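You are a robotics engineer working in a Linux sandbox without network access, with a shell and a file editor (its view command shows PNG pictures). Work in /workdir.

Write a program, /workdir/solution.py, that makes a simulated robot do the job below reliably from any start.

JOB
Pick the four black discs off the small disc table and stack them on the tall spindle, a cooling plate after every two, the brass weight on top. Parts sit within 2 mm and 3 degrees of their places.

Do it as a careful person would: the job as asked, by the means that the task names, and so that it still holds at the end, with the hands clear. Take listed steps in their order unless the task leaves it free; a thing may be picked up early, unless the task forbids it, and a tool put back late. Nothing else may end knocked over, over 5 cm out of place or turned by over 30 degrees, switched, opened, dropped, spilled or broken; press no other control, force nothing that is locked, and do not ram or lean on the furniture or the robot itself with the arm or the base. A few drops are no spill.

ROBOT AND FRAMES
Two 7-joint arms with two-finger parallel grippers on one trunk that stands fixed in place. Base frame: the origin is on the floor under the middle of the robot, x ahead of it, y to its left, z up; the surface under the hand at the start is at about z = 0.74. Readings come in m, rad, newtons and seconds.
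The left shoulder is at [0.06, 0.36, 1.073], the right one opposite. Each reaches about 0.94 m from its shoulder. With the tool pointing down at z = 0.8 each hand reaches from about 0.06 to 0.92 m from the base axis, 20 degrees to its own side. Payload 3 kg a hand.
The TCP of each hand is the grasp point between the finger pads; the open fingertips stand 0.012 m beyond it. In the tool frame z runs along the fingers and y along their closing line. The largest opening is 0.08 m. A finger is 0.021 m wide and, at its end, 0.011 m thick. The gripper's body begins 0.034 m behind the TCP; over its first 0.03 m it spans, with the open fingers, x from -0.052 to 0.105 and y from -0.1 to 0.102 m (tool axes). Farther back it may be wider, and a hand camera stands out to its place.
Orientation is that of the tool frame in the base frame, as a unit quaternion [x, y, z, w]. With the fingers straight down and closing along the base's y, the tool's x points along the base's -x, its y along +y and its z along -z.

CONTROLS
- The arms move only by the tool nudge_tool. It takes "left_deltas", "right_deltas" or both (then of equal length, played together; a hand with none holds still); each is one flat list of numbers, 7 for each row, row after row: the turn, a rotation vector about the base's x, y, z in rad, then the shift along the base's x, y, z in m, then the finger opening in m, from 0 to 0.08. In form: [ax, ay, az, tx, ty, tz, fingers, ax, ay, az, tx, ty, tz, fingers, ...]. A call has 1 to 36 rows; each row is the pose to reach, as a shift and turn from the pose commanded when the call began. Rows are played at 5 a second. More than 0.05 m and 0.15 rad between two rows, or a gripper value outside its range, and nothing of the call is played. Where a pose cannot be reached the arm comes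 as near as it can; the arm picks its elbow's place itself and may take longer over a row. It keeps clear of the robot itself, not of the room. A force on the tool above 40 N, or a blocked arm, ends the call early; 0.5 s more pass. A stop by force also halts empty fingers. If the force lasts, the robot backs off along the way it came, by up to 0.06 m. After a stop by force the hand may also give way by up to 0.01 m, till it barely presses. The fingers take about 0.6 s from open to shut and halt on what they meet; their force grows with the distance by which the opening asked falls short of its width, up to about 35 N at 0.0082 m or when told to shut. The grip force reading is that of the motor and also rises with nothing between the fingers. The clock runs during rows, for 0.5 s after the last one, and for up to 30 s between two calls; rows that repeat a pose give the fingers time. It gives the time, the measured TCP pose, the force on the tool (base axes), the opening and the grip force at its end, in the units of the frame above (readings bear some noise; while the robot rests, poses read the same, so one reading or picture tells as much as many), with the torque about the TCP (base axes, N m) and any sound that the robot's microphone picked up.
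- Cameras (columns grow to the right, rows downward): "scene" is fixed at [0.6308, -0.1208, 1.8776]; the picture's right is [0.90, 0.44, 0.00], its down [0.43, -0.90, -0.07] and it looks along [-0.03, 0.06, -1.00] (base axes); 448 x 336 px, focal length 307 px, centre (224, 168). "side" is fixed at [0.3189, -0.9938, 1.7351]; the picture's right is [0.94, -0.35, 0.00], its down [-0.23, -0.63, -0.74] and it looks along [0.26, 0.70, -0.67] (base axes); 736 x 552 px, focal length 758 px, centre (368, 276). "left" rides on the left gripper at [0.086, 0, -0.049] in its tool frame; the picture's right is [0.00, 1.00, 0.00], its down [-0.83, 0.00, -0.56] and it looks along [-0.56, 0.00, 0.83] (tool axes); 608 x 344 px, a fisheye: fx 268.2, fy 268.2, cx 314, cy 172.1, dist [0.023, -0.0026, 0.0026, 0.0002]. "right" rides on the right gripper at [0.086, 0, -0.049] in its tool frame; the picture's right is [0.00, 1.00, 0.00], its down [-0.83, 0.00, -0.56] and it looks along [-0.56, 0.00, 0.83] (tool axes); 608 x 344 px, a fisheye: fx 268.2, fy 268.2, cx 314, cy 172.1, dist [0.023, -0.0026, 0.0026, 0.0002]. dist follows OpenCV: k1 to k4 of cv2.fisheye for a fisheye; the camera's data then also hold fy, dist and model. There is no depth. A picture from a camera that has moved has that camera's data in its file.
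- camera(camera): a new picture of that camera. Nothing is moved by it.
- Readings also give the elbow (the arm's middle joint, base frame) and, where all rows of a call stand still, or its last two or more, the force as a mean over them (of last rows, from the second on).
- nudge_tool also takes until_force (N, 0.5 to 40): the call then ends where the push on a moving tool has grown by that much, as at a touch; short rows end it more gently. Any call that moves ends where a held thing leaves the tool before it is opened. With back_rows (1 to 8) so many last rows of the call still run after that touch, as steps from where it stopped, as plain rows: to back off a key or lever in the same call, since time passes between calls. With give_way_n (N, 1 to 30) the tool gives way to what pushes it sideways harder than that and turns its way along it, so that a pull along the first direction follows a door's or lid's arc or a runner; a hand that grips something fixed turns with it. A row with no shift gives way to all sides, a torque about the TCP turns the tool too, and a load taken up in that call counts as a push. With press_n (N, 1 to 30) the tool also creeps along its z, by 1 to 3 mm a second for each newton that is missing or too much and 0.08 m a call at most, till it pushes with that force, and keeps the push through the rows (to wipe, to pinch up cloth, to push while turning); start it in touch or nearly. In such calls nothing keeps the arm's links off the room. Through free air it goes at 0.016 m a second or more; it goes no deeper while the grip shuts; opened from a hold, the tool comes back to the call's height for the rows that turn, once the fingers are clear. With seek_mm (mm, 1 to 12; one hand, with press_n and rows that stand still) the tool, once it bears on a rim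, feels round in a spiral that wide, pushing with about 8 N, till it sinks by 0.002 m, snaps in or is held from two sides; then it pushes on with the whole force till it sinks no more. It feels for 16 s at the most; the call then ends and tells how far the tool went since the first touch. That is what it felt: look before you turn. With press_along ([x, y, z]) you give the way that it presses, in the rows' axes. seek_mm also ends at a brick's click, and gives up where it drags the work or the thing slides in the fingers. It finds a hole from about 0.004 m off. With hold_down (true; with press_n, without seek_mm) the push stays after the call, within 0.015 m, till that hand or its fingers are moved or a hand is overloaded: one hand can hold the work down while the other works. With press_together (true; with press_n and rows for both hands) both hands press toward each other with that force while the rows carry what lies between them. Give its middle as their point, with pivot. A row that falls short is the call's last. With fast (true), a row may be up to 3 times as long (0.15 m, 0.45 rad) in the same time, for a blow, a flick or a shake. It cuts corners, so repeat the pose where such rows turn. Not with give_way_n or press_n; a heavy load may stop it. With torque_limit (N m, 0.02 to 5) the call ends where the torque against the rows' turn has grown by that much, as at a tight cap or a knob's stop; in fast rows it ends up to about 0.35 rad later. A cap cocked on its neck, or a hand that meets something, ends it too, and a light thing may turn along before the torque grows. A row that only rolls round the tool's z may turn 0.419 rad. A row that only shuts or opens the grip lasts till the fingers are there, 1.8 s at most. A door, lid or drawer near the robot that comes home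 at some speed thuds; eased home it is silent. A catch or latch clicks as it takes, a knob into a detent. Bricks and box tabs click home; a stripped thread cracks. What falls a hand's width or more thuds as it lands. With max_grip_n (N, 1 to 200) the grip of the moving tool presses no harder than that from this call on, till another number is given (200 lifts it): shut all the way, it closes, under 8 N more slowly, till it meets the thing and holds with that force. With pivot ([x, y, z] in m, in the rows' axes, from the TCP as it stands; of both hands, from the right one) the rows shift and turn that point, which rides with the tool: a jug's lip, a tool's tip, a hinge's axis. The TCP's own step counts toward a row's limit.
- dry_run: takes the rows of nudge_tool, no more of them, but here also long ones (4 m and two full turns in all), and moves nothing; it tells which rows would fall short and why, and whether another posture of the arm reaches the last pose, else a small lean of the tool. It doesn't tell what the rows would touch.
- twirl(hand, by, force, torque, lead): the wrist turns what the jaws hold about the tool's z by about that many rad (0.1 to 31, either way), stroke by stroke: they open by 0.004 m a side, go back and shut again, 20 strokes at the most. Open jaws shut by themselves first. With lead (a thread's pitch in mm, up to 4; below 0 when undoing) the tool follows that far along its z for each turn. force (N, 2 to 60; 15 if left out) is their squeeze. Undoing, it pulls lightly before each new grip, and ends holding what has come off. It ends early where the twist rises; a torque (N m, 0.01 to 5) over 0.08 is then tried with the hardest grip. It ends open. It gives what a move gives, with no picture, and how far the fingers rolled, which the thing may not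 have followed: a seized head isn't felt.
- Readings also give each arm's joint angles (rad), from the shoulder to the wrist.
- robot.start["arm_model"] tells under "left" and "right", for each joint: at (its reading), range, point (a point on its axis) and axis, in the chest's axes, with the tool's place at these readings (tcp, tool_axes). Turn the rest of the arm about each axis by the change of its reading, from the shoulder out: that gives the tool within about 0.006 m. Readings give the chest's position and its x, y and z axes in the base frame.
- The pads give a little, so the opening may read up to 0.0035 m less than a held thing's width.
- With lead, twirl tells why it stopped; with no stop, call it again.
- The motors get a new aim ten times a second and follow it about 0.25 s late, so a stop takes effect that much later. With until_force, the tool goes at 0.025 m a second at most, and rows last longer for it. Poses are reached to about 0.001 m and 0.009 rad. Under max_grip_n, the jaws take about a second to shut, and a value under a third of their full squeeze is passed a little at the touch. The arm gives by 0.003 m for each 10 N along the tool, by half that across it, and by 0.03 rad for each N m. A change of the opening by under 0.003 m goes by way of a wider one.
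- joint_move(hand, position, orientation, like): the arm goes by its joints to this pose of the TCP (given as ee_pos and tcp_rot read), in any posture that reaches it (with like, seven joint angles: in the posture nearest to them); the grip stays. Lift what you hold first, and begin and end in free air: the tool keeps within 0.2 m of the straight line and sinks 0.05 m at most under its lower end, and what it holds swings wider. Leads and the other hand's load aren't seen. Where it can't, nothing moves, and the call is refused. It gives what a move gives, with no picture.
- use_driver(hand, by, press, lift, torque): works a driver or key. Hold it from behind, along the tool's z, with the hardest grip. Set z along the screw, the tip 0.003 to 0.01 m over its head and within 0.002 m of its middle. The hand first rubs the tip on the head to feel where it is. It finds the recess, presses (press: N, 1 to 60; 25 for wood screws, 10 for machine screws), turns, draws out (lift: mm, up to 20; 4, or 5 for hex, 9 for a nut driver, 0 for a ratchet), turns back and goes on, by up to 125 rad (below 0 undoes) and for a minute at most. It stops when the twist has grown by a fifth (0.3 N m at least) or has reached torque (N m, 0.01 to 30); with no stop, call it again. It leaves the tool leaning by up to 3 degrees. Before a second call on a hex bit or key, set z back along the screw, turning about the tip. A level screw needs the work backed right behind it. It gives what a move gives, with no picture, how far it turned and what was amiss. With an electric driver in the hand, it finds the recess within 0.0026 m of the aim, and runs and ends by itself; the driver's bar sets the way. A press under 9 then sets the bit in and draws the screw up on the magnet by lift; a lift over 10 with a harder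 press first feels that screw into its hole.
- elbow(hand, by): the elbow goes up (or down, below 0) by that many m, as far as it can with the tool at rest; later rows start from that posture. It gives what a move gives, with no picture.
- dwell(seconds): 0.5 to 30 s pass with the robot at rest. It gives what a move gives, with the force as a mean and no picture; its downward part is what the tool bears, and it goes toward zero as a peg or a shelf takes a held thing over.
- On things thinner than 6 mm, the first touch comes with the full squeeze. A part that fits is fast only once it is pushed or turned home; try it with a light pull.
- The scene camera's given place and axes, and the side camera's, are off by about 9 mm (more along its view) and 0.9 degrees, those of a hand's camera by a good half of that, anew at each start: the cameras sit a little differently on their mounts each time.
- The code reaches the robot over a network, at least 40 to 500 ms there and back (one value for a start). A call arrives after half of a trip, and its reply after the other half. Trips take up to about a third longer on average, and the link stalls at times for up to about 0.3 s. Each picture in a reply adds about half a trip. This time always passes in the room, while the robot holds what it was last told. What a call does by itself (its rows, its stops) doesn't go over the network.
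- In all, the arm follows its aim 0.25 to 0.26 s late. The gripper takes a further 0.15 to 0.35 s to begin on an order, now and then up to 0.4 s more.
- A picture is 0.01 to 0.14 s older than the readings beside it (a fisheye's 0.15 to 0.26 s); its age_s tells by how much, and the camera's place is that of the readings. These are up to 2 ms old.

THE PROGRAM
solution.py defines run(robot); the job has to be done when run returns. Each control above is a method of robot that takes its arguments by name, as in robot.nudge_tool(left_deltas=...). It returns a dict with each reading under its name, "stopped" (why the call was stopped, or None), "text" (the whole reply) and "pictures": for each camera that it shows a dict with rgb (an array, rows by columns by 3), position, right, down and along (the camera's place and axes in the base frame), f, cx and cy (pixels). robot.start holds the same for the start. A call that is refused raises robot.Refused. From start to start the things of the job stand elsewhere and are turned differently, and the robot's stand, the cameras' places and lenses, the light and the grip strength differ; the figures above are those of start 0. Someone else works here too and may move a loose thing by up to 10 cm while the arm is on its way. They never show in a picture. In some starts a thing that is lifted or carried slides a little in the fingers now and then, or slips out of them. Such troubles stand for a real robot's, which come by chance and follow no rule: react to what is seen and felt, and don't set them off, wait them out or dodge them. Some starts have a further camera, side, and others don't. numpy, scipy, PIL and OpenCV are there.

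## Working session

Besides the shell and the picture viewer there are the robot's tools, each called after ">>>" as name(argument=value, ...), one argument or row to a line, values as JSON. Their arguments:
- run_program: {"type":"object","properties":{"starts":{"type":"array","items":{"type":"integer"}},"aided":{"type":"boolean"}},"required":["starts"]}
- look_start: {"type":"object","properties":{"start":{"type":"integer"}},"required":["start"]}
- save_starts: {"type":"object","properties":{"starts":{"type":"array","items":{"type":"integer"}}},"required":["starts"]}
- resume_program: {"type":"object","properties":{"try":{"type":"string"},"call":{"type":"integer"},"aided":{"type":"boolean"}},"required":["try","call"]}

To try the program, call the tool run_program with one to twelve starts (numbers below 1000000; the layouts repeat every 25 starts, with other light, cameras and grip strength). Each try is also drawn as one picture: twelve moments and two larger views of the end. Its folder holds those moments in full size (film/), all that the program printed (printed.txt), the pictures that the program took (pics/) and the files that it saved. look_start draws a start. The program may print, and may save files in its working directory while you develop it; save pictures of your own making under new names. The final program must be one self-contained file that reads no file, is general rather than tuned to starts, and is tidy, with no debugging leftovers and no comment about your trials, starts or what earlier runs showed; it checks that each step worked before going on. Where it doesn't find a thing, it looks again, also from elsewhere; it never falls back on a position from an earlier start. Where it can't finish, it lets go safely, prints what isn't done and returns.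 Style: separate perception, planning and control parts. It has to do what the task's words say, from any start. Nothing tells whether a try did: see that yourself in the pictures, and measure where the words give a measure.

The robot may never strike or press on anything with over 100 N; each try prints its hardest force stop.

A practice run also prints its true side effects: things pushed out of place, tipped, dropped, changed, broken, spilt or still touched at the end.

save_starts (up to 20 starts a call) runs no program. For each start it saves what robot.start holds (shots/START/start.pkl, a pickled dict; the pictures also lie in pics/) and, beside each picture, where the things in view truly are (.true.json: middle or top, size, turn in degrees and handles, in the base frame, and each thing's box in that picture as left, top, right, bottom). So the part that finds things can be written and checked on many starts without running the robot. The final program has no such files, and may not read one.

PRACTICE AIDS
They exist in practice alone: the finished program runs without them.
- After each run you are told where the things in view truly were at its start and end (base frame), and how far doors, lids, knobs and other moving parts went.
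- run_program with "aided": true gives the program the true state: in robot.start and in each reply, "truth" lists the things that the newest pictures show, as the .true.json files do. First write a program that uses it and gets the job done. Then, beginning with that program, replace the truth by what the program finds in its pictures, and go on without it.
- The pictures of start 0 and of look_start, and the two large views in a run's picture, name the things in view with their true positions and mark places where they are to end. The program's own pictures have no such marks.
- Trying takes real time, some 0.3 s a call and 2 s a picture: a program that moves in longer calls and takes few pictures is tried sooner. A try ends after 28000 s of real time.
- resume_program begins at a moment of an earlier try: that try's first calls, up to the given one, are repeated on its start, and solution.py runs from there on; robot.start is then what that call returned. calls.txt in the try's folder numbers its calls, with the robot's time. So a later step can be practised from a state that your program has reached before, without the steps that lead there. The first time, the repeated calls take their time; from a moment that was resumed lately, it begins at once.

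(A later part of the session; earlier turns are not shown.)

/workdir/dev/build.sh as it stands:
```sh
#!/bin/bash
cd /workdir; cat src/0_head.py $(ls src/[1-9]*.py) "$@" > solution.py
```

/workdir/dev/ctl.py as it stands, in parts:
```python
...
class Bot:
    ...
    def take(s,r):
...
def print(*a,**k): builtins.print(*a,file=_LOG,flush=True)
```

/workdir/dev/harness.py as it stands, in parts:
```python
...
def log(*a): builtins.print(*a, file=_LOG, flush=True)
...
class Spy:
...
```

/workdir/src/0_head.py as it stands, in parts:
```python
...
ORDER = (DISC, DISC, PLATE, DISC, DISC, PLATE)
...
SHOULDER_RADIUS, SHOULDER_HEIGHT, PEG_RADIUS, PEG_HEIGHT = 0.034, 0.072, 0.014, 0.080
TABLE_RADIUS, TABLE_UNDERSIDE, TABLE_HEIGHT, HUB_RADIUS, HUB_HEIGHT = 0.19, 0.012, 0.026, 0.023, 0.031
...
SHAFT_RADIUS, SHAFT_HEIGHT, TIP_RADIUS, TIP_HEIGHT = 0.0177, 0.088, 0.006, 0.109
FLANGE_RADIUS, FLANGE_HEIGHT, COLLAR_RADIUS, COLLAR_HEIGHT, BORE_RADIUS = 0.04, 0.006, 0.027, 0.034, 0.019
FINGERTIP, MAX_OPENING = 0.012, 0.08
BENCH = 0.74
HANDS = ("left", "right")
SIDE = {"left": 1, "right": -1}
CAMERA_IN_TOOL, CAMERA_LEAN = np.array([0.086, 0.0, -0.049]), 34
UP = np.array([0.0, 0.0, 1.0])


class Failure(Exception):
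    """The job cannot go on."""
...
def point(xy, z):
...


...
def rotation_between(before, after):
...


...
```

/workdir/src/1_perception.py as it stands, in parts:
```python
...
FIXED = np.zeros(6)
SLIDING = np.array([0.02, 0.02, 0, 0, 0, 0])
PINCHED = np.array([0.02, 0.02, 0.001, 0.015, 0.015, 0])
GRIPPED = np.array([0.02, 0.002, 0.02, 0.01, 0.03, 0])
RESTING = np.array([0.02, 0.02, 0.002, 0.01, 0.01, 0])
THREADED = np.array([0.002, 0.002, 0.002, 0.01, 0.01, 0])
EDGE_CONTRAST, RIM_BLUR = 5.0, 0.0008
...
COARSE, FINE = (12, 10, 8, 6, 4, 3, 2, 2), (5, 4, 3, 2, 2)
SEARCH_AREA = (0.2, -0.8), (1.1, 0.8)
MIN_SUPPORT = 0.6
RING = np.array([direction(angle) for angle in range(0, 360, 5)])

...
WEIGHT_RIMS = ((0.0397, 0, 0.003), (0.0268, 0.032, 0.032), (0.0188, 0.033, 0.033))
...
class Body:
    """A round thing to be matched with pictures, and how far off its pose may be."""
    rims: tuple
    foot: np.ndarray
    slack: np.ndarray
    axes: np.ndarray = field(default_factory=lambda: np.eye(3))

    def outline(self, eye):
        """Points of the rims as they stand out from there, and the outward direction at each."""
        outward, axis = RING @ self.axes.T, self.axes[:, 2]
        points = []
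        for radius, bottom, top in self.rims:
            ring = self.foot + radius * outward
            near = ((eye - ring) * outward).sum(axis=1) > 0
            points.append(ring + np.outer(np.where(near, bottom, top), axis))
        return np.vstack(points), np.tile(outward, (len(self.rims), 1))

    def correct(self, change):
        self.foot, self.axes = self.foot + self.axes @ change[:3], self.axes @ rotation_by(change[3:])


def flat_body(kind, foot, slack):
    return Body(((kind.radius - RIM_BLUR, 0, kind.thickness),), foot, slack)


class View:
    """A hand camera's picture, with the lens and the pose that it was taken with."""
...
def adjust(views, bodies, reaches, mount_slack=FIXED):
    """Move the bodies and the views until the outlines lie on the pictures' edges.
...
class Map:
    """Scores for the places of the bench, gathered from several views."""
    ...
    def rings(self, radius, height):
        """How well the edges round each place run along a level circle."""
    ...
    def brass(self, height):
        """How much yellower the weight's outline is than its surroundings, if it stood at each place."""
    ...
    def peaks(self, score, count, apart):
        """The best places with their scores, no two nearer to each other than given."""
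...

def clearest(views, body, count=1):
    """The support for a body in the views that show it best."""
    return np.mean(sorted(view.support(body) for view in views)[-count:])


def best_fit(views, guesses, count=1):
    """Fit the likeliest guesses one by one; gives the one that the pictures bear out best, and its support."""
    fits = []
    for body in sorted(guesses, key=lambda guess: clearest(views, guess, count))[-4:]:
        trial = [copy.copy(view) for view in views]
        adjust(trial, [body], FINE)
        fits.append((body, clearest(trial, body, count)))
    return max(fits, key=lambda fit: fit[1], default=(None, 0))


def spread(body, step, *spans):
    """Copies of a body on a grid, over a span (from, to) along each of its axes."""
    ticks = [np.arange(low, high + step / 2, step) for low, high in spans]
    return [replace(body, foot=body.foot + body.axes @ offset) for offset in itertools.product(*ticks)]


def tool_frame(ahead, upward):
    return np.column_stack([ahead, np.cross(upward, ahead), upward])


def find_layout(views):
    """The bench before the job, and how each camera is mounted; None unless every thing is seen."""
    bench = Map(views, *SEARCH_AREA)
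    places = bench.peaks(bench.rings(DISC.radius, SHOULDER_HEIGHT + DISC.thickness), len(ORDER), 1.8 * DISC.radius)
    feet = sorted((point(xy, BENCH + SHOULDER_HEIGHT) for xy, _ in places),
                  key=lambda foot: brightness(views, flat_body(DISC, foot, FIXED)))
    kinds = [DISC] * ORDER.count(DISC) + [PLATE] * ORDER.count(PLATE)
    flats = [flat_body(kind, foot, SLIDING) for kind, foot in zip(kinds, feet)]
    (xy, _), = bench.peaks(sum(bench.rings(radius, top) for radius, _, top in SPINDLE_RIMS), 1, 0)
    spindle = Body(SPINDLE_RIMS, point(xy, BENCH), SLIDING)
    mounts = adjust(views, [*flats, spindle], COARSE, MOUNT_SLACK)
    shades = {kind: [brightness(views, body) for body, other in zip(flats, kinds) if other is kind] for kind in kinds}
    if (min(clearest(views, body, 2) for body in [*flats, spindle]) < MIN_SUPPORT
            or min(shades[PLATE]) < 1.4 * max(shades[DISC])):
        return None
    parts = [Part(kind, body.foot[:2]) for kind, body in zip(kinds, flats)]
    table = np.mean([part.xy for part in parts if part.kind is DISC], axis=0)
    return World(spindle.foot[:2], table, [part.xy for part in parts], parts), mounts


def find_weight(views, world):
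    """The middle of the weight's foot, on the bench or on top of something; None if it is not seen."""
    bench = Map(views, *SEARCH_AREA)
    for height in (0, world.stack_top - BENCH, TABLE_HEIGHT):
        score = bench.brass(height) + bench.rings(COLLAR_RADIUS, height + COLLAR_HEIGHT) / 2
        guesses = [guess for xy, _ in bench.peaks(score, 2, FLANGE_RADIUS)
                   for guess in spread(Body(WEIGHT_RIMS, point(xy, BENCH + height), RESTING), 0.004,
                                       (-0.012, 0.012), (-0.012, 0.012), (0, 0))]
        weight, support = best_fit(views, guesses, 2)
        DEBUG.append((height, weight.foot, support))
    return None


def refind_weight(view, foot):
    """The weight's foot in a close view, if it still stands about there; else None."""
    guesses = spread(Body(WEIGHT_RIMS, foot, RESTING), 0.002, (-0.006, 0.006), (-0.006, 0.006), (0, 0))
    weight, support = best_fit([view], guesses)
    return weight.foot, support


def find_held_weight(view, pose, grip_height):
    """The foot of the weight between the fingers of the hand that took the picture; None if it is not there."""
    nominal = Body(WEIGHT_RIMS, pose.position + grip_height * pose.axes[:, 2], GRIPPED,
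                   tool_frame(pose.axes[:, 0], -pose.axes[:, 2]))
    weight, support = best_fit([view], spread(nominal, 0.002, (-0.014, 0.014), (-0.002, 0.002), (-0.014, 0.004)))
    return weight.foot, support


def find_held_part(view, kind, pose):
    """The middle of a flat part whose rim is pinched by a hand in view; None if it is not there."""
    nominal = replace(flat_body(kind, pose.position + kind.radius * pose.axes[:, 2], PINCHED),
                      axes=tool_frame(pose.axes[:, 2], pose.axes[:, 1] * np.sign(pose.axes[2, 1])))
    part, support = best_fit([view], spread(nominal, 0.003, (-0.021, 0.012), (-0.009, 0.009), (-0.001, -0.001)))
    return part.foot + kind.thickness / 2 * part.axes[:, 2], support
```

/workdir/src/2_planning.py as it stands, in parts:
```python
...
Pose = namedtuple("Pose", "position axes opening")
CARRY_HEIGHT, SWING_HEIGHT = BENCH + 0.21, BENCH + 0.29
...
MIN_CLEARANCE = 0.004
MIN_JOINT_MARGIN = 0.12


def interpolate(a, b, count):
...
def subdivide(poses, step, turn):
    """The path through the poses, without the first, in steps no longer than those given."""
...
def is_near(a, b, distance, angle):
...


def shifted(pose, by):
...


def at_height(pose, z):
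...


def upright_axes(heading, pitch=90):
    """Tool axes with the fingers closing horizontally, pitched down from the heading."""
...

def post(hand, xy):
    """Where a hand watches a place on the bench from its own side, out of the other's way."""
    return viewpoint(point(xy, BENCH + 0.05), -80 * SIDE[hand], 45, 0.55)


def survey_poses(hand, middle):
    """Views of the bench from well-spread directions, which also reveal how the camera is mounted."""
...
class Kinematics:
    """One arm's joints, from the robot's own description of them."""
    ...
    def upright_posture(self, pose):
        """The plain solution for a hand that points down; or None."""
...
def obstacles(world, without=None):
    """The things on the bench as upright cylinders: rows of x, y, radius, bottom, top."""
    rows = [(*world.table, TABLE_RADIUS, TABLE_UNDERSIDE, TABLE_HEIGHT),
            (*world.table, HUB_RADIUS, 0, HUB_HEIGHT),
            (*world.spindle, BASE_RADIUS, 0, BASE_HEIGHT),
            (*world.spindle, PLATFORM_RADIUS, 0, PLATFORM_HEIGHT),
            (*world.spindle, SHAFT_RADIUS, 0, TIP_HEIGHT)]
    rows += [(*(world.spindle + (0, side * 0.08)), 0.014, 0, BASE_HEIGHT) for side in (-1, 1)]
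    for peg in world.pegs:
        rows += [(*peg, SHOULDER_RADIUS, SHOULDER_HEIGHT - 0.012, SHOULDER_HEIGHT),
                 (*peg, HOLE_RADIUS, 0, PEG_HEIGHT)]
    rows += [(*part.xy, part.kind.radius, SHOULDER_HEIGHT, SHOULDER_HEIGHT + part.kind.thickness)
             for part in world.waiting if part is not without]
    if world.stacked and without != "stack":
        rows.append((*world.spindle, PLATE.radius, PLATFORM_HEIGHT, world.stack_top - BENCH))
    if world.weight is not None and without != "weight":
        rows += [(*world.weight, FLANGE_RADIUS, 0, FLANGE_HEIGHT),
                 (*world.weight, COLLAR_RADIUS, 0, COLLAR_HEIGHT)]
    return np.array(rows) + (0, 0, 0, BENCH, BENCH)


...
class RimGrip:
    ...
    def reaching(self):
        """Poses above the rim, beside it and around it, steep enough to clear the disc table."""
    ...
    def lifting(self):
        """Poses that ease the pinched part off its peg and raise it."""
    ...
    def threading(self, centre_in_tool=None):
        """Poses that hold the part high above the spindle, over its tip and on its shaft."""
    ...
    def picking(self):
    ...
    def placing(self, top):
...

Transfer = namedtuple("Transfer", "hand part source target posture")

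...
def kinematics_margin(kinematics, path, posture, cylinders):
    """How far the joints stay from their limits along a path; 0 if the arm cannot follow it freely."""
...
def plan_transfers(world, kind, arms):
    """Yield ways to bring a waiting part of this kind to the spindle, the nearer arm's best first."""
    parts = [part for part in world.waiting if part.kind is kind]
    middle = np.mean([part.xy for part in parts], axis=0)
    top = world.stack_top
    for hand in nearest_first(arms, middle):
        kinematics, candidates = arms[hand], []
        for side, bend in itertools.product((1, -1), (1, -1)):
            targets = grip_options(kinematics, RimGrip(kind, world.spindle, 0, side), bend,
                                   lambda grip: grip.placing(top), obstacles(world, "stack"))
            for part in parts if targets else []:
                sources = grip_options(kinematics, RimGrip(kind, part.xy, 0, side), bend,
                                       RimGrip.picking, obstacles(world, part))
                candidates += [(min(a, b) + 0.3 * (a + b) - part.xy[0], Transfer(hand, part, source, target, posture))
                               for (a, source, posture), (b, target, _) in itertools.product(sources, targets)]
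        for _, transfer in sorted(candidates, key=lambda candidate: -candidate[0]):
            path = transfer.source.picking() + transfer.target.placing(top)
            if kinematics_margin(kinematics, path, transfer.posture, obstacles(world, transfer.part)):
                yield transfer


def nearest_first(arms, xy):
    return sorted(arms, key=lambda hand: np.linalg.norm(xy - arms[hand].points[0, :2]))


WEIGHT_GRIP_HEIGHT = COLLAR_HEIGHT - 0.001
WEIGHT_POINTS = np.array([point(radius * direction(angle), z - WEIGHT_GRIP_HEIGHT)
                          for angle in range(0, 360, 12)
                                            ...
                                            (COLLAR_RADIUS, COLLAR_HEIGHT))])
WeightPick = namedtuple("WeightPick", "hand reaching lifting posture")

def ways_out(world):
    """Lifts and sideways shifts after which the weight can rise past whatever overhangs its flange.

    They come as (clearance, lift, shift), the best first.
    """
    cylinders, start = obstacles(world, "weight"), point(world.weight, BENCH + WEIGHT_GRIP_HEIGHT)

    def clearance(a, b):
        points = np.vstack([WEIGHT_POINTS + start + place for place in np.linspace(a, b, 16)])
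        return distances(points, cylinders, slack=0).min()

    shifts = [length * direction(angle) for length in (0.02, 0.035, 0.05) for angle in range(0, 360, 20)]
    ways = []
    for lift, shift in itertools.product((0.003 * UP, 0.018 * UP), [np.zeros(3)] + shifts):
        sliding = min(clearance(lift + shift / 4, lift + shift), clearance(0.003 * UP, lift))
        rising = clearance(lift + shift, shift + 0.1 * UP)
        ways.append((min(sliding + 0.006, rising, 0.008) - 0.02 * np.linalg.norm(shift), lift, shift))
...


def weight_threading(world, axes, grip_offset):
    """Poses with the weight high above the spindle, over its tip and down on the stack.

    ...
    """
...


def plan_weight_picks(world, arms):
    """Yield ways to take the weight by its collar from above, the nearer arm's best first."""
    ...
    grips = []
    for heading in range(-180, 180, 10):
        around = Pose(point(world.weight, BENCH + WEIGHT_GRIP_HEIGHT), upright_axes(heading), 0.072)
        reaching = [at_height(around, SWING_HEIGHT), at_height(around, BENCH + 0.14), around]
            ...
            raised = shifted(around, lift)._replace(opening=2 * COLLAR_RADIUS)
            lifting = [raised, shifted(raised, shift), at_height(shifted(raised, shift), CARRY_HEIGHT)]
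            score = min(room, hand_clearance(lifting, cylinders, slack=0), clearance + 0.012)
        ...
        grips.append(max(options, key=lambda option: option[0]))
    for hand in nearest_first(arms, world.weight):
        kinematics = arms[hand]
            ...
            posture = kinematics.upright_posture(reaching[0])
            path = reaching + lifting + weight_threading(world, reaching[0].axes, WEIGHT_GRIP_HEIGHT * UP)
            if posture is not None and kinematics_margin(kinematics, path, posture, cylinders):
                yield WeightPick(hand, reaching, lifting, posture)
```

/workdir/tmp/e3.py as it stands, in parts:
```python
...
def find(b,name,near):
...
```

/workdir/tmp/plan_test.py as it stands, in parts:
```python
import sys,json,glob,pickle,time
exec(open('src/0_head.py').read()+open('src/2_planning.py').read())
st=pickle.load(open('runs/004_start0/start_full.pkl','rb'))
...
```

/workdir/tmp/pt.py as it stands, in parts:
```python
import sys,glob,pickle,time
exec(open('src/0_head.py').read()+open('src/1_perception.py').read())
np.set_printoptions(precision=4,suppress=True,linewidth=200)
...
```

```bash
cd /workdir && export OMP_NUM_THREADS=1 && python3 - <<'E'
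s=open('src/1_perception.py').read()
a=s.index("def find_weight")
s=s[:a]+'''def find_weight(views, world):
    """The middle of the weight's foot, on the bench or on top of something; None if it is not seen."""
    bench = Map(views, *SEARCH_AREA)
    for height in (0, world.stack_top - BENCH, TABLE_HEIGHT):
        score = bench.brass(height) + bench.rings(COLLAR_RADIUS, height + COLLAR_HEIGHT) / 2
        guesses = [guess for xy, _ in bench.peaks(score, 2, FLANGE_RADIUS)
                   for guess in spread(Body(WEIGHT_RIMS, point(xy, BENCH + height), RESTING), 0.004,
                                       (-0.012, 0.012), (-0.012, 0.012), (0, 0))]
        weight = best_fit(views, guesses, 0.7)
        if weight:
            return point(weight.foot, BENCH + height)
    return None


def refind_weight(view, foot):
    """The weight's foot in a close view, if it still stands about there; else None."""
    guesses = spread(Body(WEIGHT_RIMS, foot, RESTING), 0.002, (-0.006, 0.006), (-0.006, 0.006), (0, 0))
    weight = best_fit([view], guesses, 0.5)
    return point(weight.foot, foot[2]) if weight else None


def find_held_weight(view, pose):
    """The foot of the weight between the fingers of the hand that took the picture; None if it is not there."""
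    nominal = Body(WEIGHT_RIMS, pose.position + WEIGHT_GRIP_HEIGHT * pose.axes[:, 2], GRIPPED,
                   frame(pose.axes[:, 0], -pose.axes[:, 2]))
    weight = best_fit([view], spread(nominal, 0.002, (-0.014, 0.014), (-0.002, 0.002), (-0.016, 0.004)), 0.5)
    return weight.foot if weight else None


def find_held_part(view, kind, pose):
    """The middle of a flat part whose rim is pinched by a hand in view; None if it is not there."""
    nominal = flat_body(kind, pose.position + kind.radius * pose.axes[:, 2], PINCHED,
                        frame(pose.axes[:, 2], pose.axes[:, 1] * np.sign(pose.axes[2, 1])))
    part = best_fit([view], spread(nominal, 0.003, (-0.021, 0.012), (-0.009, 0.009), (-0.001, -0.001)), 0.55)
    return part.foot + kind.thickness / 2 * part.axes[:, 2] if part else None


def find_waiting_part(views, part):
    """Where a part lies on its peg; None if it is not there."""
    nominal = flat_body(part.kind, point(part.xy, BENCH + SHOULDER_HEIGHT), SLIDING)
    found = best_fit(views, spread(nominal, 0.003, (-0.009, 0.009), (-0.009, 0.009), (0, 0)), 0.7)
    return found.foot[:2] if found else None


def lies_on_stack(views, world, kind):
    """Whether a part that was put on the spindle lies flat on those before it."""
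    return bool(best_fit(views, [flat_body(kind, point(world.spindle, world.stack_top), THREADED)], 0.7))
'''
a=s.index("def best_fit"); b=s.index("def spread")
s=s[:a]+'''def best_fit(views, guesses, least_support):
    """Fit the likeliest guesses one by one; gives the one that the pictures bear out best, or None."""
    best = None
    for body in sorted(guesses, key=lambda guess: clearest(views, guess))[-4:]:
        trial = [copy.copy(view) for view in views]
        adjust(trial, [body], FINE)
        support = clearest(trial, body)
        if support >= least_support:
            best, least_support = body, support
    return best


'''+s[b:]
s=s.replace('''def clearest(views, body, count=1):
    """The support for a body in the views that show it best."""
    return np.mean(sorted(view.support(body) for view in views)[-count:])''','''def clearest(views, body):
    """The support for a body in the two views that show it best."""
    return np.mean(sorted(view.support(body) for view in views)[-2:])''')
s=s.replace("clearest(views, body, 2) for body in [*flats, spindle]) < MIN_SUPPORT","clearest(views, body) for body in [*flats, spindle]) < 0.7").replace("MIN_SUPPORT = 0.6\n","")
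s=s.replace("def tool_frame(","def frame(")
s=s.replace('''def flat_body(kind, foot, slack):
    return Body(((kind.radius - RIM_BLUR, 0, kind.thickness),), foot, slack)''','''def flat_body(kind, foot, slack, axes=LEVEL):
    return Body(((kind.radius - RIM_BLUR, 0, kind.thickness),), foot, slack, axes)''')
s=s.replace("axes: np.ndarray = field(default_factory=lambda: np.eye(3))","axes: np.ndarray = field(default_factory=LEVEL.copy)")
open('src/1_perception.py','w').write(s)

s=open('src/0_head.py').read()
s=s.replace("FINGERTIP, MAX_OPENING = 0.012, 0.08\n","FINGERTIP, PALM, MAX_OPENING = 0.012, 0.034, 0.08\nWEIGHT_GRIP_HEIGHT = 0.028\n")
s=s.replace("UP = np.array([0.0, 0.0, 1.0])\n","UP, LEVEL = np.array([0.0, 0.0, 1.0]), np.eye(3)\n")
open('src/0_head.py','w').write(s)

s=open('src/2_planning.py').read()
s=s.replace('''        rows += [(*world.weight, FLANGE_RADIUS, 0, FLANGE_HEIGHT),
                 (*world.weight, COLLAR_RADIUS, 0, COLLAR_HEIGHT)]
''','''        x, y, z = world.weight - BENCH * UP
        rows += [(x, y, FLANGE_RADIUS, z, z + FLANGE_HEIGHT), (x, y, COLLAR_RADIUS, z, z + COLLAR_HEIGHT)]
''')
s=s.replace("WEIGHT_GRIP_HEIGHT = COLLAR_HEIGHT - 0.001\n","WEIGHT_CARRY_HEIGHT = BENCH + TIP_HEIGHT + 0.02 + WEIGHT_GRIP_HEIGHT\n")
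s=s.replace('obstacles(world, "weight"), point(world.weight, BENCH + WEIGHT_GRIP_HEIGHT)','obstacles(world, "weight"), world.weight + WEIGHT_GRIP_HEIGHT * UP')
s=s.replace("around = Pose(point(world.weight, BENCH + WEIGHT_GRIP_HEIGHT), upright_axes(heading), 0.072)","around = Pose(world.weight + WEIGHT_GRIP_HEIGHT * UP, upright_axes(heading), 0.072)")
s=s.replace("at_height(shifted(raised, shift), CARRY_HEIGHT)]","at_height(shifted(raised, shift), WEIGHT_CARRY_HEIGHT)]")
s=s.replace("nearest_first(arms, world.weight)","nearest_first(arms, world.weight[:2])")
a=s.index("def weight_threading"); b=s.index("def plan_weight_picks")
s=s[:a]+'''def weight_threading(world, axes, grip_offset=WEIGHT_GRIP_HEIGHT * UP):
    """Poses with the weight over the spindle's tip, and as low on the shaft as the stack and the palm allow.

    grip_offset leads from the middle of the weight's foot to the TCP.
    """
    low = Pose(point(world.spindle, world.stack_top) + grip_offset, axes, 0)
    return [at_height(low, WEIGHT_CARRY_HEIGHT), at_height(low, max(low.position[2], BENCH + TIP_HEIGHT - PALM + 0.002))]


'''+s[b:]
s=s.replace("weight_threading(world, reaching[0].axes, WEIGHT_GRIP_HEIGHT * UP)","weight_threading(world, reaching[0].axes)")
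s=s.replace('WeightPick = namedtuple("WeightPick", "hand reaching lifting posture")','WeightPick = namedtuple("WeightPick", "hand posture path reaching lifting")')
s=s.replace("yield WeightPick(hand, reaching, lifting, posture)","yield WeightPick(hand, posture, path, reaching, lifting)")
s=s.replace('Transfer = namedtuple("Transfer", "hand part source target posture")','Transfer = namedtuple("Transfer", "hand posture path part source target")')
a=s.index("                candidates += [(min(a, b)"); b=s.index("def nearest_first")
s=s[:a]+'''                for (a, source, posture), (b, target, _) in itertools.product(sources, targets):
                    transfer = Transfer(hand, posture, source.picking() + target.placing(top), part, source, target)
                    candidates.append((min(a, b) + 0.3 * (a + b) - part.xy[0], transfer))
        for _, transfer in sorted(candidates, key=lambda candidate: -candidate[0]):
            if kinematics_margin(kinematics, transfer.path, transfer.posture, obstacles(world, transfer.part)):
                yield transfer


'''+s[b:]
open('src/2_planning.py','w').write(s)
E
cat > src/3_rig.py <<'E'
# ----------------------------------------------------------------------------
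# Control
# ----------------------------------------------------------------------------

class Rig:
    """The robot's controls, with the pose that each hand was last told to take."""

    def __init__(self, robot):
        self.robot, self.reading = robot, robot.start
        self.arms = {hand: Kinematics(robot.start, hand) for hand in HANDS}
        self.aim = {hand: self.pose(hand) for hand in HANDS}

    def pose(self, hand):
        return Pose(np.array(self.reading[f"{hand}_ee_pos"]),
                    Rotation.from_quat(self.reading[f"{hand}_tcp_rot"]).as_matrix(),
                    min(self.reading[f"{hand}_opening"], MAX_OPENING))

    def _deltas(self, hand, poses):
        start = self.aim[hand]
        return {f"{hand}_deltas": [
            float(value) for pose in poses
            for value in (*rotation_between(start.axes, pose.axes), *(pose.position - start.position),
                          np.clip(pose.opening, 0, MAX_OPENING))]}

    def move(self, hand, poses, step=0.04, turn=0.12, **limits):
        """Go through the poses in straight lines; False if the hand is stopped or falls short."""
        path = subdivide([self.aim[hand], *poses], step, turn)
        for first in range(0, len(path), 24):
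            rows = path[first:first + 24]
            self.reading = self.robot.nudge_tool(**self._deltas(hand, rows), **limits)
            if self.reading["stopped"] or "out of reach" in self.reading["text"]:
                self._resume_from(hand, rows)
                return False
            self.aim[hand] = rows[-1]
        return True

    def _resume_from(self, hand, rows):
        """After a touch the robot holds the nearest pose of its path, after other stops the one reached."""
        reached = self.pose(hand)
        nearest = min(subdivide([self.aim[hand], *rows], 0.0003, 0.005), key=lambda pose: (
            np.linalg.norm(pose.position - reached.position)
            + 0.05 * np.linalg.norm(rotation_between(pose.axes, reached.axes))))
        on_path = "row's line" in (self.reading["stopped"] or "")
        self.aim[hand] = nearest if on_path else reached._replace(opening=nearest.opening)

    def adopt_pose(self, hand):
        """Take the measured pose as the aim of a hand that rests freely, or has given way."""
        self.aim[hand] = self.pose(hand)._replace(opening=self.aim[hand].opening)

    def set_fingers(self, hand, opening):
        return self.move(hand, [self.aim[hand]._replace(opening=opening)])

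    def can_follow(self, hand, poses):
        """Whether the robot expects to reach all these poses from where it stands."""
        return not self.robot.dry_run(**self._deltas(hand, poses)).get(f"{hand} hand would fall short")

    def swing(self, hand, pose, posture):
        """Go by the joints to a pose in free air; False if the robot finds no way."""
        try:
            self.reading = self.robot.joint_move(
                hand=hand, position=pose.position.tolist(), like=posture.tolist(),
                orientation=Rotation.from_matrix(pose.axes).as_quat().tolist())
        except self.robot.Refused:
            return False
        arrived = not self.reading["stopped"] and is_near(self.pose(hand), pose, 0.012, 0.1)
        self.aim[hand] = (pose if arrived else self.pose(hand))._replace(opening=self.aim[hand].opening)
        return arrived

    def travel(self, hand, pose):
        """Raise an empty hand clear of everything, then take it to a pose in which it points down."""
        if self.aim[hand].position[2] < SWING_HEIGHT - 0.01:
            self.move(hand, [at_height(self.aim[hand], SWING_HEIGHT)], until_force=15)
        if self.aim[hand].opening < 0.02:
            self.set_fingers(hand, 0.024)
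        if is_near(self.aim[hand], pose, 0.005, 0.03):
            return True
        posture = self.arms[hand].upright_posture(pose)
        return (posture is not None and self.swing(hand, pose, posture)) or self.move(hand, [pose])

    def picture(self, camera):
        self.reading = {**self.reading, **self.robot.camera(camera=camera)}
        return self.reading["pictures"][camera]


E
cat > src/4_job.py <<'E'
class Job:
    """Carries out the steps of the job, and checks each before the next."""
    ATTEMPTS = 4

    def __init__(self, robot):
        self.rig = Rig(robot)
        self.mounts = dict.fromkeys(HANDS, FIXED)
        self.world = None
        self.finished = False
        self.way_back = None

    def do(self):
        self.survey()
        for kind in ORDER:
            self.stack(kind)
        self.add_weight()
        self.finished = True

    # Looking

    def look(self, hand):
        return View(hand, self.rig.picture(hand), self.mounts[hand])

    def look_around(self, middle):
        views = []
        for hand in HANDS:
            for pose in survey_poses(hand, middle):
                self.rig.travel(hand, pose)
                views.append(self.look(hand))
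        return views

    def take_posts(self):
        for hand in sorted(HANDS, key=lambda hand: self.rig.aim[hand].position[2]):
            self.rig.travel(hand, post(hand, self.world.spindle))

    def look_from_posts(self):
        self.take_posts()
        return [self.look(hand) for hand in HANDS]

    def search(self, find, views=None):
        """Apply a finder to the views from the posts and, if it gives None, to views from elsewhere."""
        found = find(views or self.look_from_posts())
        for middle in SURVEY_MIDDLES[:2]:
            if found is None:
                found = find(self.look_around(middle))
        self.take_posts()
        return found

    def survey(self):
        for middle in SURVEY_MIDDLES:
            views = self.look_around(middle)
            layout = find_layout(views)
            if layout:
                self.world, self.mounts = layout
                self.locate_weight(views)
                return
        raise Failure("the discs, the plates and the spindle were not all found")

    def locate_weight(self, views=None):
        self.world.weight = self.search(lambda seen: find_weight(seen, self.world), views)
        if self.world.weight is None:
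            raise Failure("the brass weight was not found")

    def approach(self, plans, what):
        """Swing to the start of the first plan that the robot can follow to its end."""
        for plan in itertools.islice(plans, 12):
            if (self.rig.swing(plan.hand, plan.path[0], plan.posture)
                    and self.rig.can_follow(plan.hand, plan.path[1:])):
                return plan
            self.take_posts()
        raise Failure(f"no arm has a free way to bring the {what} to the spindle")

    # Discs and plates

    def stack(self, kind):
        for _ in range(self.ATTEMPTS):
            transfer = self.approach(plan_transfers(self.world, kind, self.rig.arms), kind.name)
            if self.pick(transfer) and self.thread(transfer):
                self.set_down(transfer)
                self.check_seat(transfer.part)
                return
            self.rig.set_fingers(transfer.hand, 0.048)
            self.way_back = None
            self.locate_part(transfer.part)
        raise Failure(f"a {kind.name} could not be picked up")

    def pick(self, transfer):
        rig, hand = self.rig, transfer.hand
        above, beside, around = transfer.source.reaching()
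        free, raised = transfer.source.lifting()
        if not (rig.move(hand, [at_height(above, BENCH + 0.13)]) and rig.move(hand, [beside, around], until_force=8)):
            rig.move(hand, [at_height(beside, rig.aim[hand].position[2]), above], until_force=15)
            return False
        rig.set_fingers(hand, 0)
        self.way_back = hand, [raised, free, around._replace(opening=0.02)], [around, beside]
        return self.carry(hand, [free], step=0.012, turn=0.09) and self.carry(hand, [raised], step=0.03)

    def carry(self, hand, poses, **pace):
        """Move a held thing, going on after a stop for as long as something is between the fingers."""
        for _ in range(3):
            if self.rig.move(hand, poses, **pace):
                return True
            if self.rig.pose(hand).opening < 0.0002:
                break
        return False

    def thread(self, transfer):
        """Bring the held part's hole over the spindle's tip; False if it has left the hand."""
        rig, hand, kind = self.rig, transfer.hand, transfer.part.kind
        above, over, _ = transfer.target.threading()
        if not self.carry(hand, [above, over], step=0.03):
            return False
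        for _ in range(self.ATTEMPTS):
            rig.adopt_pose(hand)
            middle = self.watch_held_part(hand, kind)
            if middle is None:
                return False
            _, over, on = transfer.target.threading(rig.aim[hand].axes.T @ (middle - rig.aim[hand].position))
            rig.move(hand, [over])
            rig.move(hand, [on], until_force=6)
            middle = find_held_part(self.look(OTHER[hand]), kind, rig.pose(hand))
            if middle is not None and is_on_shaft(self.world, middle):
                return True
            rig.move(hand, [over], step=0.012)
        raise Failure(f"a {kind.name} would not go over the spindle")

    def watch_held_part(self, hand, kind):
        """The held part's middle as the other hand sees it, from its post or else from beside that."""
        for swerve in (0, 30):
            self.rig.travel(OTHER[hand], post(OTHER[hand], self.world.spindle, swerve))
            middle = find_held_part(self.look(OTHER[hand]), kind, self.rig.pose(hand))
            if middle is not None:
                break
        return middle

    def set_down(self, transfer):
        rig, hand, top = self.rig, transfer.hand, self.world.stack_top
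        rig.set_fingers(hand, 0.012)
        self.way_back = None
        rig.move(hand, transfer.target.lowering(top), step=0.008, turn=0.1, until_force=12)
        clear, raised = transfer.target.leaving(top)
        rig.move(hand, [at_height(clear, max(clear.position[2], rig.aim[hand].position[2])), raised])

    def check_seat(self, part):
        views = self.look_from_posts()
        if not lies_on_stack(views, self.world, part.kind):
            raise Failure(f"a {part.kind.name} does not lie flat on the spindle")
        self.world.waiting.remove(part)
        self.world.stacked.append(part.kind)
        self.locate_weight(views)

    def locate_part(self, part):
        xy = self.search(lambda views: find_waiting_part(views, part))
        if xy is None:
            raise Failure(f"a {part.kind.name} has fallen")
        part.xy = xy
        self.locate_weight()

    # The weight

    def add_weight(self):
        for _ in range(2 * self.ATTEMPTS):
            pick = self.approach(plan_weight_picks(self.world, self.rig.arms), "brass weight")
            if self.take_weight(pick):
                self.thread_weight(pick)
            self.rig.set_fingers(pick.hand, 0.072)
            self.way_back = None
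            self.locate_weight()
            if is_on_shaft(self.world, self.world.weight) and self.world.weight[2] == self.world.stack_top:
                return
        raise Failure("the brass weight could not be put on the spindle")

    def holds_weight(self, hand):
        return abs(self.rig.pose(hand).opening - 2 * COLLAR_RADIUS) < 0.004

    def take_weight(self, pick):
        rig, hand = self.rig, pick.hand
        if not rig.move(hand, pick.reaching[1:2]):
            return False
        foot = refind_weight(self.look(hand), self.world.weight)
        if foot is None:
            return False
        above, around, eased, aside, raised = (
            shifted(pose, foot - self.world.weight) for pose in pick.reaching[1:] + pick.lifting)
        if not rig.move(hand, [above, around], until_force=6):
            return False
        rig.set_fingers(hand, 0)
        if not self.holds_weight(hand):
            return False
        self.way_back = hand, [raised, aside], [aside._replace(opening=0.072)]
        rig.move(hand, [eased, aside], until_force=15)
        return self.carry(hand, [raised], step=0.02) and self.holds_weight(hand)

    def thread_weight(self, pick):
        rig, hand, axes = self.rig, pick.hand, pick.reaching[0].axes
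        for _ in range(self.ATTEMPTS):
            rig.adopt_pose(hand)
            foot = find_held_weight(self.look(hand), rig.pose(hand))
            offset = WEIGHT_GRIP_HEIGHT * UP if foot is None else rig.pose(hand).position - foot
            over, low = weight_threading(self.world, axes, offset)
            if not (self.carry(hand, [over], step=0.03) and self.holds_weight(hand)):
                return
            rig.move(hand, [shifted(low, 0.008 * UP)], step=0.004, give_way_n=2)
            rig.adopt_pose(hand)
            rig.move(hand, [at_height(rig.aim[hand], low.position[2])], until_force=5)
            if rig.pose(hand).position[2] < low.position[2] + 0.018 or not self.holds_weight(hand):
                return
            rig.move(hand, [at_height(rig.aim[hand], over.position[2])], step=0.01)
        raise Failure("the brass weight would not go over the spindle")

    # Ending

    def let_go(self):
        """Put a held thing back where it was taken, and clear the hands."""
        if self.way_back:
            hand, lowering, leaving = self.way_back
            self.rig.move(hand, [at_height(self.rig.aim[hand], lowering[0].position[2]), lowering[0]], step=0.03)
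            self.rig.move(hand, lowering[1:], until_force=8)
            self.rig.set_fingers(hand, leaving[0].opening)
            self.rig.move(hand, leaving, until_force=12)
        if self.world:
            self.take_posts()

    def left_to_do(self):
        stacked = len(self.world.stacked) if self.world else 0
        return ", ".join([kind.name for kind in ORDER[stacked:]] + ["brass weight"])


def run(robot):
    job = Job(robot)
    try:
        job.do()
    except (Failure, robot.Refused) as reason:
        print(f"Stopped: {reason}. Not stacked: {job.left_to_do()}.")
        job.let_go()
    else:
        print("Done: four discs, two cooling plates and the brass weight are on the spindle.")
E
python3 - <<'E'
s=open('/workdir/src/0_head.py').read()
s=s.replace('SIDE = {"left": 1, "right": -1}\n','SIDE, OTHER = {"left": 1, "right": -1}, {"left": "right", "right": "left"}\n')
open('/workdir/src/0_head.py','w').write(s)
s=open('/workdir/src/2_planning.py').read()
s=s.replace('''def post(hand, xy):''','''def post(hand, xy, swerve=0):''').replace("-80 * SIDE[hand], 45, 0.55)","(swerve - 80) * SIDE[hand], 45, 0.55)")
s=s.replace("MIN_JOINT_MARGIN = 0.12\n","MIN_JOINT_MARGIN = 0.12\nSURVEY_MIDDLES = np.array([(0.68, 0), (0.6, 0.08), (0.72, -0.08)])\n")
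s=s.replace('''def nearest_first(''','''def is_on_shaft(world, middle):
    """Whether a ring with its middle there has the spindle's tip through it."""
    return np.linalg.norm(middle[:2] - world.spindle) < 0.012 and middle[2] < BENCH + TIP_HEIGHT - 0.01


def nearest_first(''')
open('/workdir/src/2_planning.py','w').write(s)
E
cat > dev/spy_run.py <<'E'

_run = run
def run(robot):
    spy = Spy(robot)
    import functools
    def traced(name, fn):
        @functools.wraps(fn)
        def inner(*a, **k):
            t0 = _time.process_time(); r = fn(*a, **k)
            log('   *', name, (r[0] if name == 'find_layout' and r else r), '%.1fs' % (_time.process_time() - t0)); return r
        return inner
    g = globals()
    for name in [n for n in g if n.startswith(('find_', 'refind_', 'lies_'))]: g[name] = traced(name, g[name])
    _clearest = best_fit
    def bf(views, guesses, least):
        b = _clearest(views, guesses, 0)
        t = [copy.copy(v) for v in views]; adjust(t, [copy.copy(b)], FINE[-2:]); log('     fit', b.foot, 'support %.2f/%.2f' % (clearest(t, b), least))
        return _clearest(views, guesses, least)
    if VERBOSE: g['best_fit'] = bf
    _approach = Job.approach
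    def approach(self, plans, what):
        p = _approach(self, plans, what)
        log('---', what, p.hand, *([p.part.xy, p.source.side, round(p.source.heading), round(p.target.heading)] if hasattr(p, 'source') else [p.reaching[-1].position])); return p
    Job.approach = approach
    try: _run(spy)
    except Exception: log(_tb.format_exc()); builtins.print('CRASH', _tb.format_exc()[-600:])
VERBOSE = True
E
dev/build.sh dev/harness.py dev/spy_run.py && python3 -c "import ast;ast.parse(open('solution.py').read())" && python3 -m pyflakes solution.py 2>/dev/null | head
```

```text
(no output)
```

>>> run_program(
  starts=[14,15],
  aided=true,
)

```text
start 14: the program ran to its end; ended at 287 s after 154 calls; force stops 0; side effects: none; picture: runs/022_start14/film.png
truly, at the start (base frame, m): black disc middle [0.629, 0.384, 0.813], turned -90.0 degrees; black disc middle [0.629, 0.177, 0.813], turned -90.0 degrees; small cooling plate middle [0.836, -0.03, 0.813], turned -90.0 degrees; black disc middle [0.836, 0.384, 0.813], turned -90.0 degrees; black disc middle [0.836, 0.177, 0.813], turned -90.0 degrees; small cooling plate middle [0.836, -0.24, 0.813], turned -90.0 degrees; brass ring weight middle [0.673, -0.327, 0.757], turned -24.0 degrees
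truly, at the end (base frame, m): black disc middle [0.628, -0.045, 0.776], turned -127.0 degrees; black disc middle [0.628, -0.045, 0.775], turned -106.0 degrees; small cooling plate middle [0.628, -0.045, 0.784], turned -80.0 degrees; black disc middle [0.628, -0.045, 0.782], turned -100.0 degrees; black disc middle [0.628, -0.045, 0.781], turned -111.0 degrees; small cooling plate middle [0.628, -0.045, 0.778], turned -76.0 degrees; brass ring weight middle [0.628, -0.045, 0.803], turned -27.0 degrees
Done: four discs, two cooling plates and the brass weight are on the spindle.

start 15: the program ran to its end; ended at 250 s after 143 calls; force stops 0; side effects: none; picture: runs/022_start15/film.png
truly, at the start (base frame, m): black disc middle [0.529, 0.233, 0.813], turned -90.0 degrees; black disc middle [0.529, 0.026, 0.813], turned -90.0 degrees; small cooling plate middle [0.736, -0.18, 0.813], turned -90.0 degrees; black disc middle [0.736, 0.233, 0.813], turned -90.0 degrees; black disc middle [0.736, 0.026, 0.813], turned -90.0 degrees; small cooling plate middle [0.736, -0.39, 0.813], turned -90.0 degrees; brass ring weight middle [0.597, -0.482, 0.757], turned 48.0 degrees
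truly, at the end (base frame, m): black disc middle [0.528, -0.195, 0.776], turned -133.0 degrees; black disc middle [0.528, -0.195, 0.775], turned -108.0 degrees; small cooling plate middle [0.528, -0.195, 0.778], turned -91.0 degrees; black disc middle [0.528, -0.195, 0.782], turned -130.0 degrees; black disc middle [0.528, -0.195, 0.781], turned -116.0 degrees; small cooling plate middle [0.528, -0.195, 0.784], turned -64.0 degrees; brass ring weight middle [0.527, -0.195, 0.803], turned 48.0 degrees
Done: four discs, two cooling plates and the brass weight are on the spindle.
```

```bash
cd /workdir && cut -c1-170 runs/022_start14/log.txt | sed -n '17,62p;175,270p'
```

```text
   * find_layout World(spindle=array([ 0.6289, -0.0441]), table=array([0.734 , 0.2815]), pegs=[array([0.6302, 0.1781]), array([0.8374, 0.1777]), array([0.6304, 0.3849]), 
     fit [ 0.6747 -0.3284  0.738 ] support 0.97/0.70
   * find_weight [ 0.6748 -0.3289  0.74  ] 1.9s
17 lj t24 (0.578 0.247 1.147) p79 F(0 0 1) o79.8 g0
18 rj t26 (0.577 -0.334 1.148) p79 F(1 -0 -0) o80.0 g0
19 lj t30 (0.559 0.123 1.030) p51 F(0 -0 0) o79.8 g0
20 dry left {}
--- black disc left [0.6302 0.1781] 1 38 21
21 ln t32 (0.560 0.123 0.870) p51 F(-1 -1 0) o48.0 g0 |black (0.629 0.177 0.813) t0 in(-1 32 100)
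22 ln t36 (0.579 0.138 0.816) p51 F(0 0 1) o48.0 g0 |black (0.629 0.177 0.813) t0 in(-1 47 42)
23 ln t37 (0.580 0.136 0.822) p49 F(-3 -2 11) o24.8 g27 |black (0.632 0.178 0.816) t6 in(2 47 48)
24 ln t39 (0.574 0.135 0.867) p24 F(-0 -1 -0) o1.1 g27 |black (0.626 0.175 0.838) t24 in(-0 1 72)
25 ln t40 (0.575 0.136 0.949) p24 F(-1 0 -0) o1.1 g27 |black (0.626 0.176 0.919) t24 in(-0 -0 72)
26 ln t43 (0.562 -0.068 0.876) p10 F(-0 1 0) o1.1 g27 |black (0.629 -0.044 0.863) t10 in(-1 -0 73)
27 cam right
     fit [ 0.6291 -0.0436  0.8624] support 0.92/0.55
   * find_held_part [ 0.6288 -0.0443  0.8635] 0.1s
28 ln t44 (0.562 -0.069 0.876) p10 F(-1 -0 -0) o1.1 g27 |black (0.629 -0.044 0.864) t10 in(-0 0 73)
29 ln t46 (0.561 -0.069 0.839) p10 F(0 -1 -0) o1.1 g27 |black (0.629 -0.044 0.826) t10 in(-0 -0 73)
30 cam right
     fit [ 0.6287 -0.0431  0.8253] support 0.83/0.55
   * find_held_part [ 0.6289 -0.043   0.8261] 0.1s
31 ln t48 (0.561 -0.069 0.839) p10 F(1 0 -0) o12.3 g0 |black (0.628 -0.045 0.819) t12 in(-1 -7 73)
32 ln t51 (0.544 -0.078 0.785) p54 F(-0 -0 0) o24.2 g0 |black (0.628 -0.045 0.775) t0 in(1 67 62)
33 ln t53 (0.517 -0.088 1.031) p50 F(1 -0 -0) o24.2 g0
34 lj t56 (0.577 0.245 1.147) p79 F(1 0 1) o24.2 g0
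35 cam left
36 cam right
     fit [ 0.6286 -0.0449  0.7733] support 0.84/0.70
   * lies_on_stack True 0.0s
     fit [ 0.6733 -0.326   0.7399] support 0.91/0.70
   * find_weight [ 0.6734 -0.3259  0.74  ] 0.6s
37 lj t62 (0.583 0.309 1.030) p51 F(-0 0 -0) o24.2 g0
38 dry left {}
--- black disc left [0.6304 0.3849] 1 59 21
39 ln t63 (0.583 0.307 0.870) p51 F(-0 0 1) o48.3 g0 |black (0.629 0.384 0.813) t0 in(1 33 101)
40 ln t67 (0.597 0.331 0.817) p51 F(-1 -1 0) o48.3 g0 |black (0.629 0.384 0.813) t0 in(0 46 42)
41 ln t68 (0.598 0.330 0.823) p49 F(-1 -1 11) o24.5 g27 |black (0.631 0.386 0.816) t7 in(1 45 48)
42 ln t70 (0.592 0.324 0.867) p24 F(-1 -0 0) o1.3 g27 |black (0.626 0.380 0.838) t24 in(1 0 72)
43 ln t72 (0.594 0.324 0.949) p24 F(1 -0 -0) o1.3 g27 |black (0.627 0.380 0.920) t24 in(1 -0 71)
44 ln t76 (0.563 -0.070 0.876) p10 F(-0 -1 -0) o1.3 g27 |black (0.627 -0.044 0.864) t10 in(1 0 70)
45 cam right
     fit [ 0.6276 -0.0433  0.8628] support 0.83/0.55
   * find_held_part [ 0.6277 -0.0438  0.8638] 0.1s
46 ln t77 (0.564 -0.070 0.876) p10 F(-0 -1 -2) o1.3 g28 |black (0.629 -0.044 0.863) t10 in(1 -1 71)
47 ln t79 (0.564 -0.070 0.838) p10 F(0 -0 -1) o1.3 g27 |black (0.628 -0.044 0.825) t10 in(2 -0 70)
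122 rn t213 (0.545 -0.002 0.797) p54 F(0 -0 -0) o23.8 g0 |black (0.628 -0.045 0.775) t0 in(-1 62 73)
123 rn t215 (0.521 0.008 1.031) p50 F(0 0 -0) o23.8 g0
124 rj t217 (0.578 -0.334 1.147) p79 F(1 0 -0) o23.8 g0
125 cam left
126 cam right
     fit [ 0.6287 -0.0436  0.7838] support 0.93/0.70
   * lies_on_stack True 0.0s
     fit [ 0.6731 -0.326   0.7395] support 0.96/0.70
   * find_weight [ 0.6734 -0.3258  0.74  ] 0.6s
127 rj t222 (0.674 -0.325 1.029) p90 F(-0 0 -1) o23.8 g0
128 dry right {}
--- brass weight right [ 0.6734 -0.3258  0.768 ]
129 rn t223 (0.674 -0.325 0.879) p90 F(-0 -1 0) o72.0 g0 |brass (0.673 -0.327 0.757) t0 in(0 -3 122)
130 cam right
     fit [ 0.6751 -0.3256  0.7413] support 0.81/0.50
   * refind_weight [ 0.6753 -0.3256  0.74  ] 0.1s
131 rn t229 (0.674 -0.325 0.768) p90 F(2 -1 0) o72.0 g0 |brass (0.637 -0.243 0.757) t0 in(37 82 11)
   WEIGHT MOVED [ 0.673 -0.327  0.757] [ 0.637 -0.243  0.757]
132 rn t230 (0.676 -0.326 0.768) p90 F(0 -0 -1) o0.0 g21 |brass (0.637 -0.243 0.757) t0 in(39 83 11)
133 rn t232 (0.676 -0.326 0.768) p90 F(-0 -1 0) o71.9 g0 |brass (0.637 -0.243 0.757) t0 in(39 83 11)
134 rn t243 (0.675 -0.324 1.029) p90 F(-1 -1 0) o71.9 g0
135 rj t246 (0.578 -0.334 1.147) p79 F(0 -0 -0) o71.9 g0
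136 cam left
137 cam right
     fit [ 0.6367 -0.2415  0.7408] support 0.93/0.70
   * find_weight [ 0.6366 -0.2415  0.74  ] 0.5s
138 rj t251 (0.636 -0.240 1.030) p90 F(-0 1 0) o71.9 g0
139 dry right {}
--- brass weight right [ 0.6366 -0.2415  0.768 ]
140 rn t252 (0.636 -0.242 0.879) p90 F(0 0 1) o71.9 g0 |brass (0.637 -0.243 0.757) t0 in(-1 -0 122)
141 cam right
     fit [ 0.6385 -0.2427  0.7407] support 0.89/0.50
   * refind_weight [ 0.6386 -0.2428  0.74  ] 0.1s
142 rn t258 (0.639 -0.243 0.768) p90 F(-0 0 -0) o71.9 g0 |brass (0.637 -0.243 0.757) t0 in(2 -1 11)
143 rn t260 (0.639 -0.244 0.768) p90 F(-2 -1 1) o52.9 g27 |brass (0.638 -0.242 0.757) t0 in(2 0 11)
144 rn t261 (0.638 -0.243 0.769) p90 F(-0 0 -4) o52.9 g27 |brass (0.637 -0.242 0.758) t0 in(2 0 11)
145 rn t263 (0.638 -0.243 0.895) p90 F(0 -0 -4) o52.9 g27 |brass (0.637 -0.242 0.885) t0 in(1 -0 10)
146 cam right
     fit [ 0.6387 -0.2411  0.8705] support 0.86/0.50
   * find_held_weight [ 0.6387 -0.2411  0.8706] 0.8s
147 rn t266 (0.629 -0.046 0.899) p90 F(0 0 -4) o52.9 g27 |brass (0.628 -0.045 0.887) t0 in(1 -0 12)
148 rn t270 (0.628 -0.045 0.825) p90 F(-0 -0 -5) o52.9 g27 |black (0.628 -0.045 0.775) t0 in(0 0 50)
149 rn t271 (0.629 -0.046 0.817) p90 F(0 -1 -4) o52.9 g27 |black (0.628 -0.045 0.775) t0 in(1 0 42)
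150 rn t273 (0.629 -0.046 0.817) p90 F(-1 -0 0) o71.9 g0 |black (0.628 -0.045 0.775) t0 in(1 -0 42)
151 rn t282 (0.628 -0.044 1.030) p90 F(0 1 -0) o71.9 g0
152 rj t286 (0.578 -0.334 1.146) p79 F(0 -0 -0) o71.9 g0
153 cam left
154 cam right
     fit [ 0.6362 -0.0438  0.7397] support 0.42/0.70
     fit [ 0.6275 -0.0437  0.7875] support 0.77/0.70
   * find_weight [ 0.6275 -0.0435  0.7868] 1.1s
```

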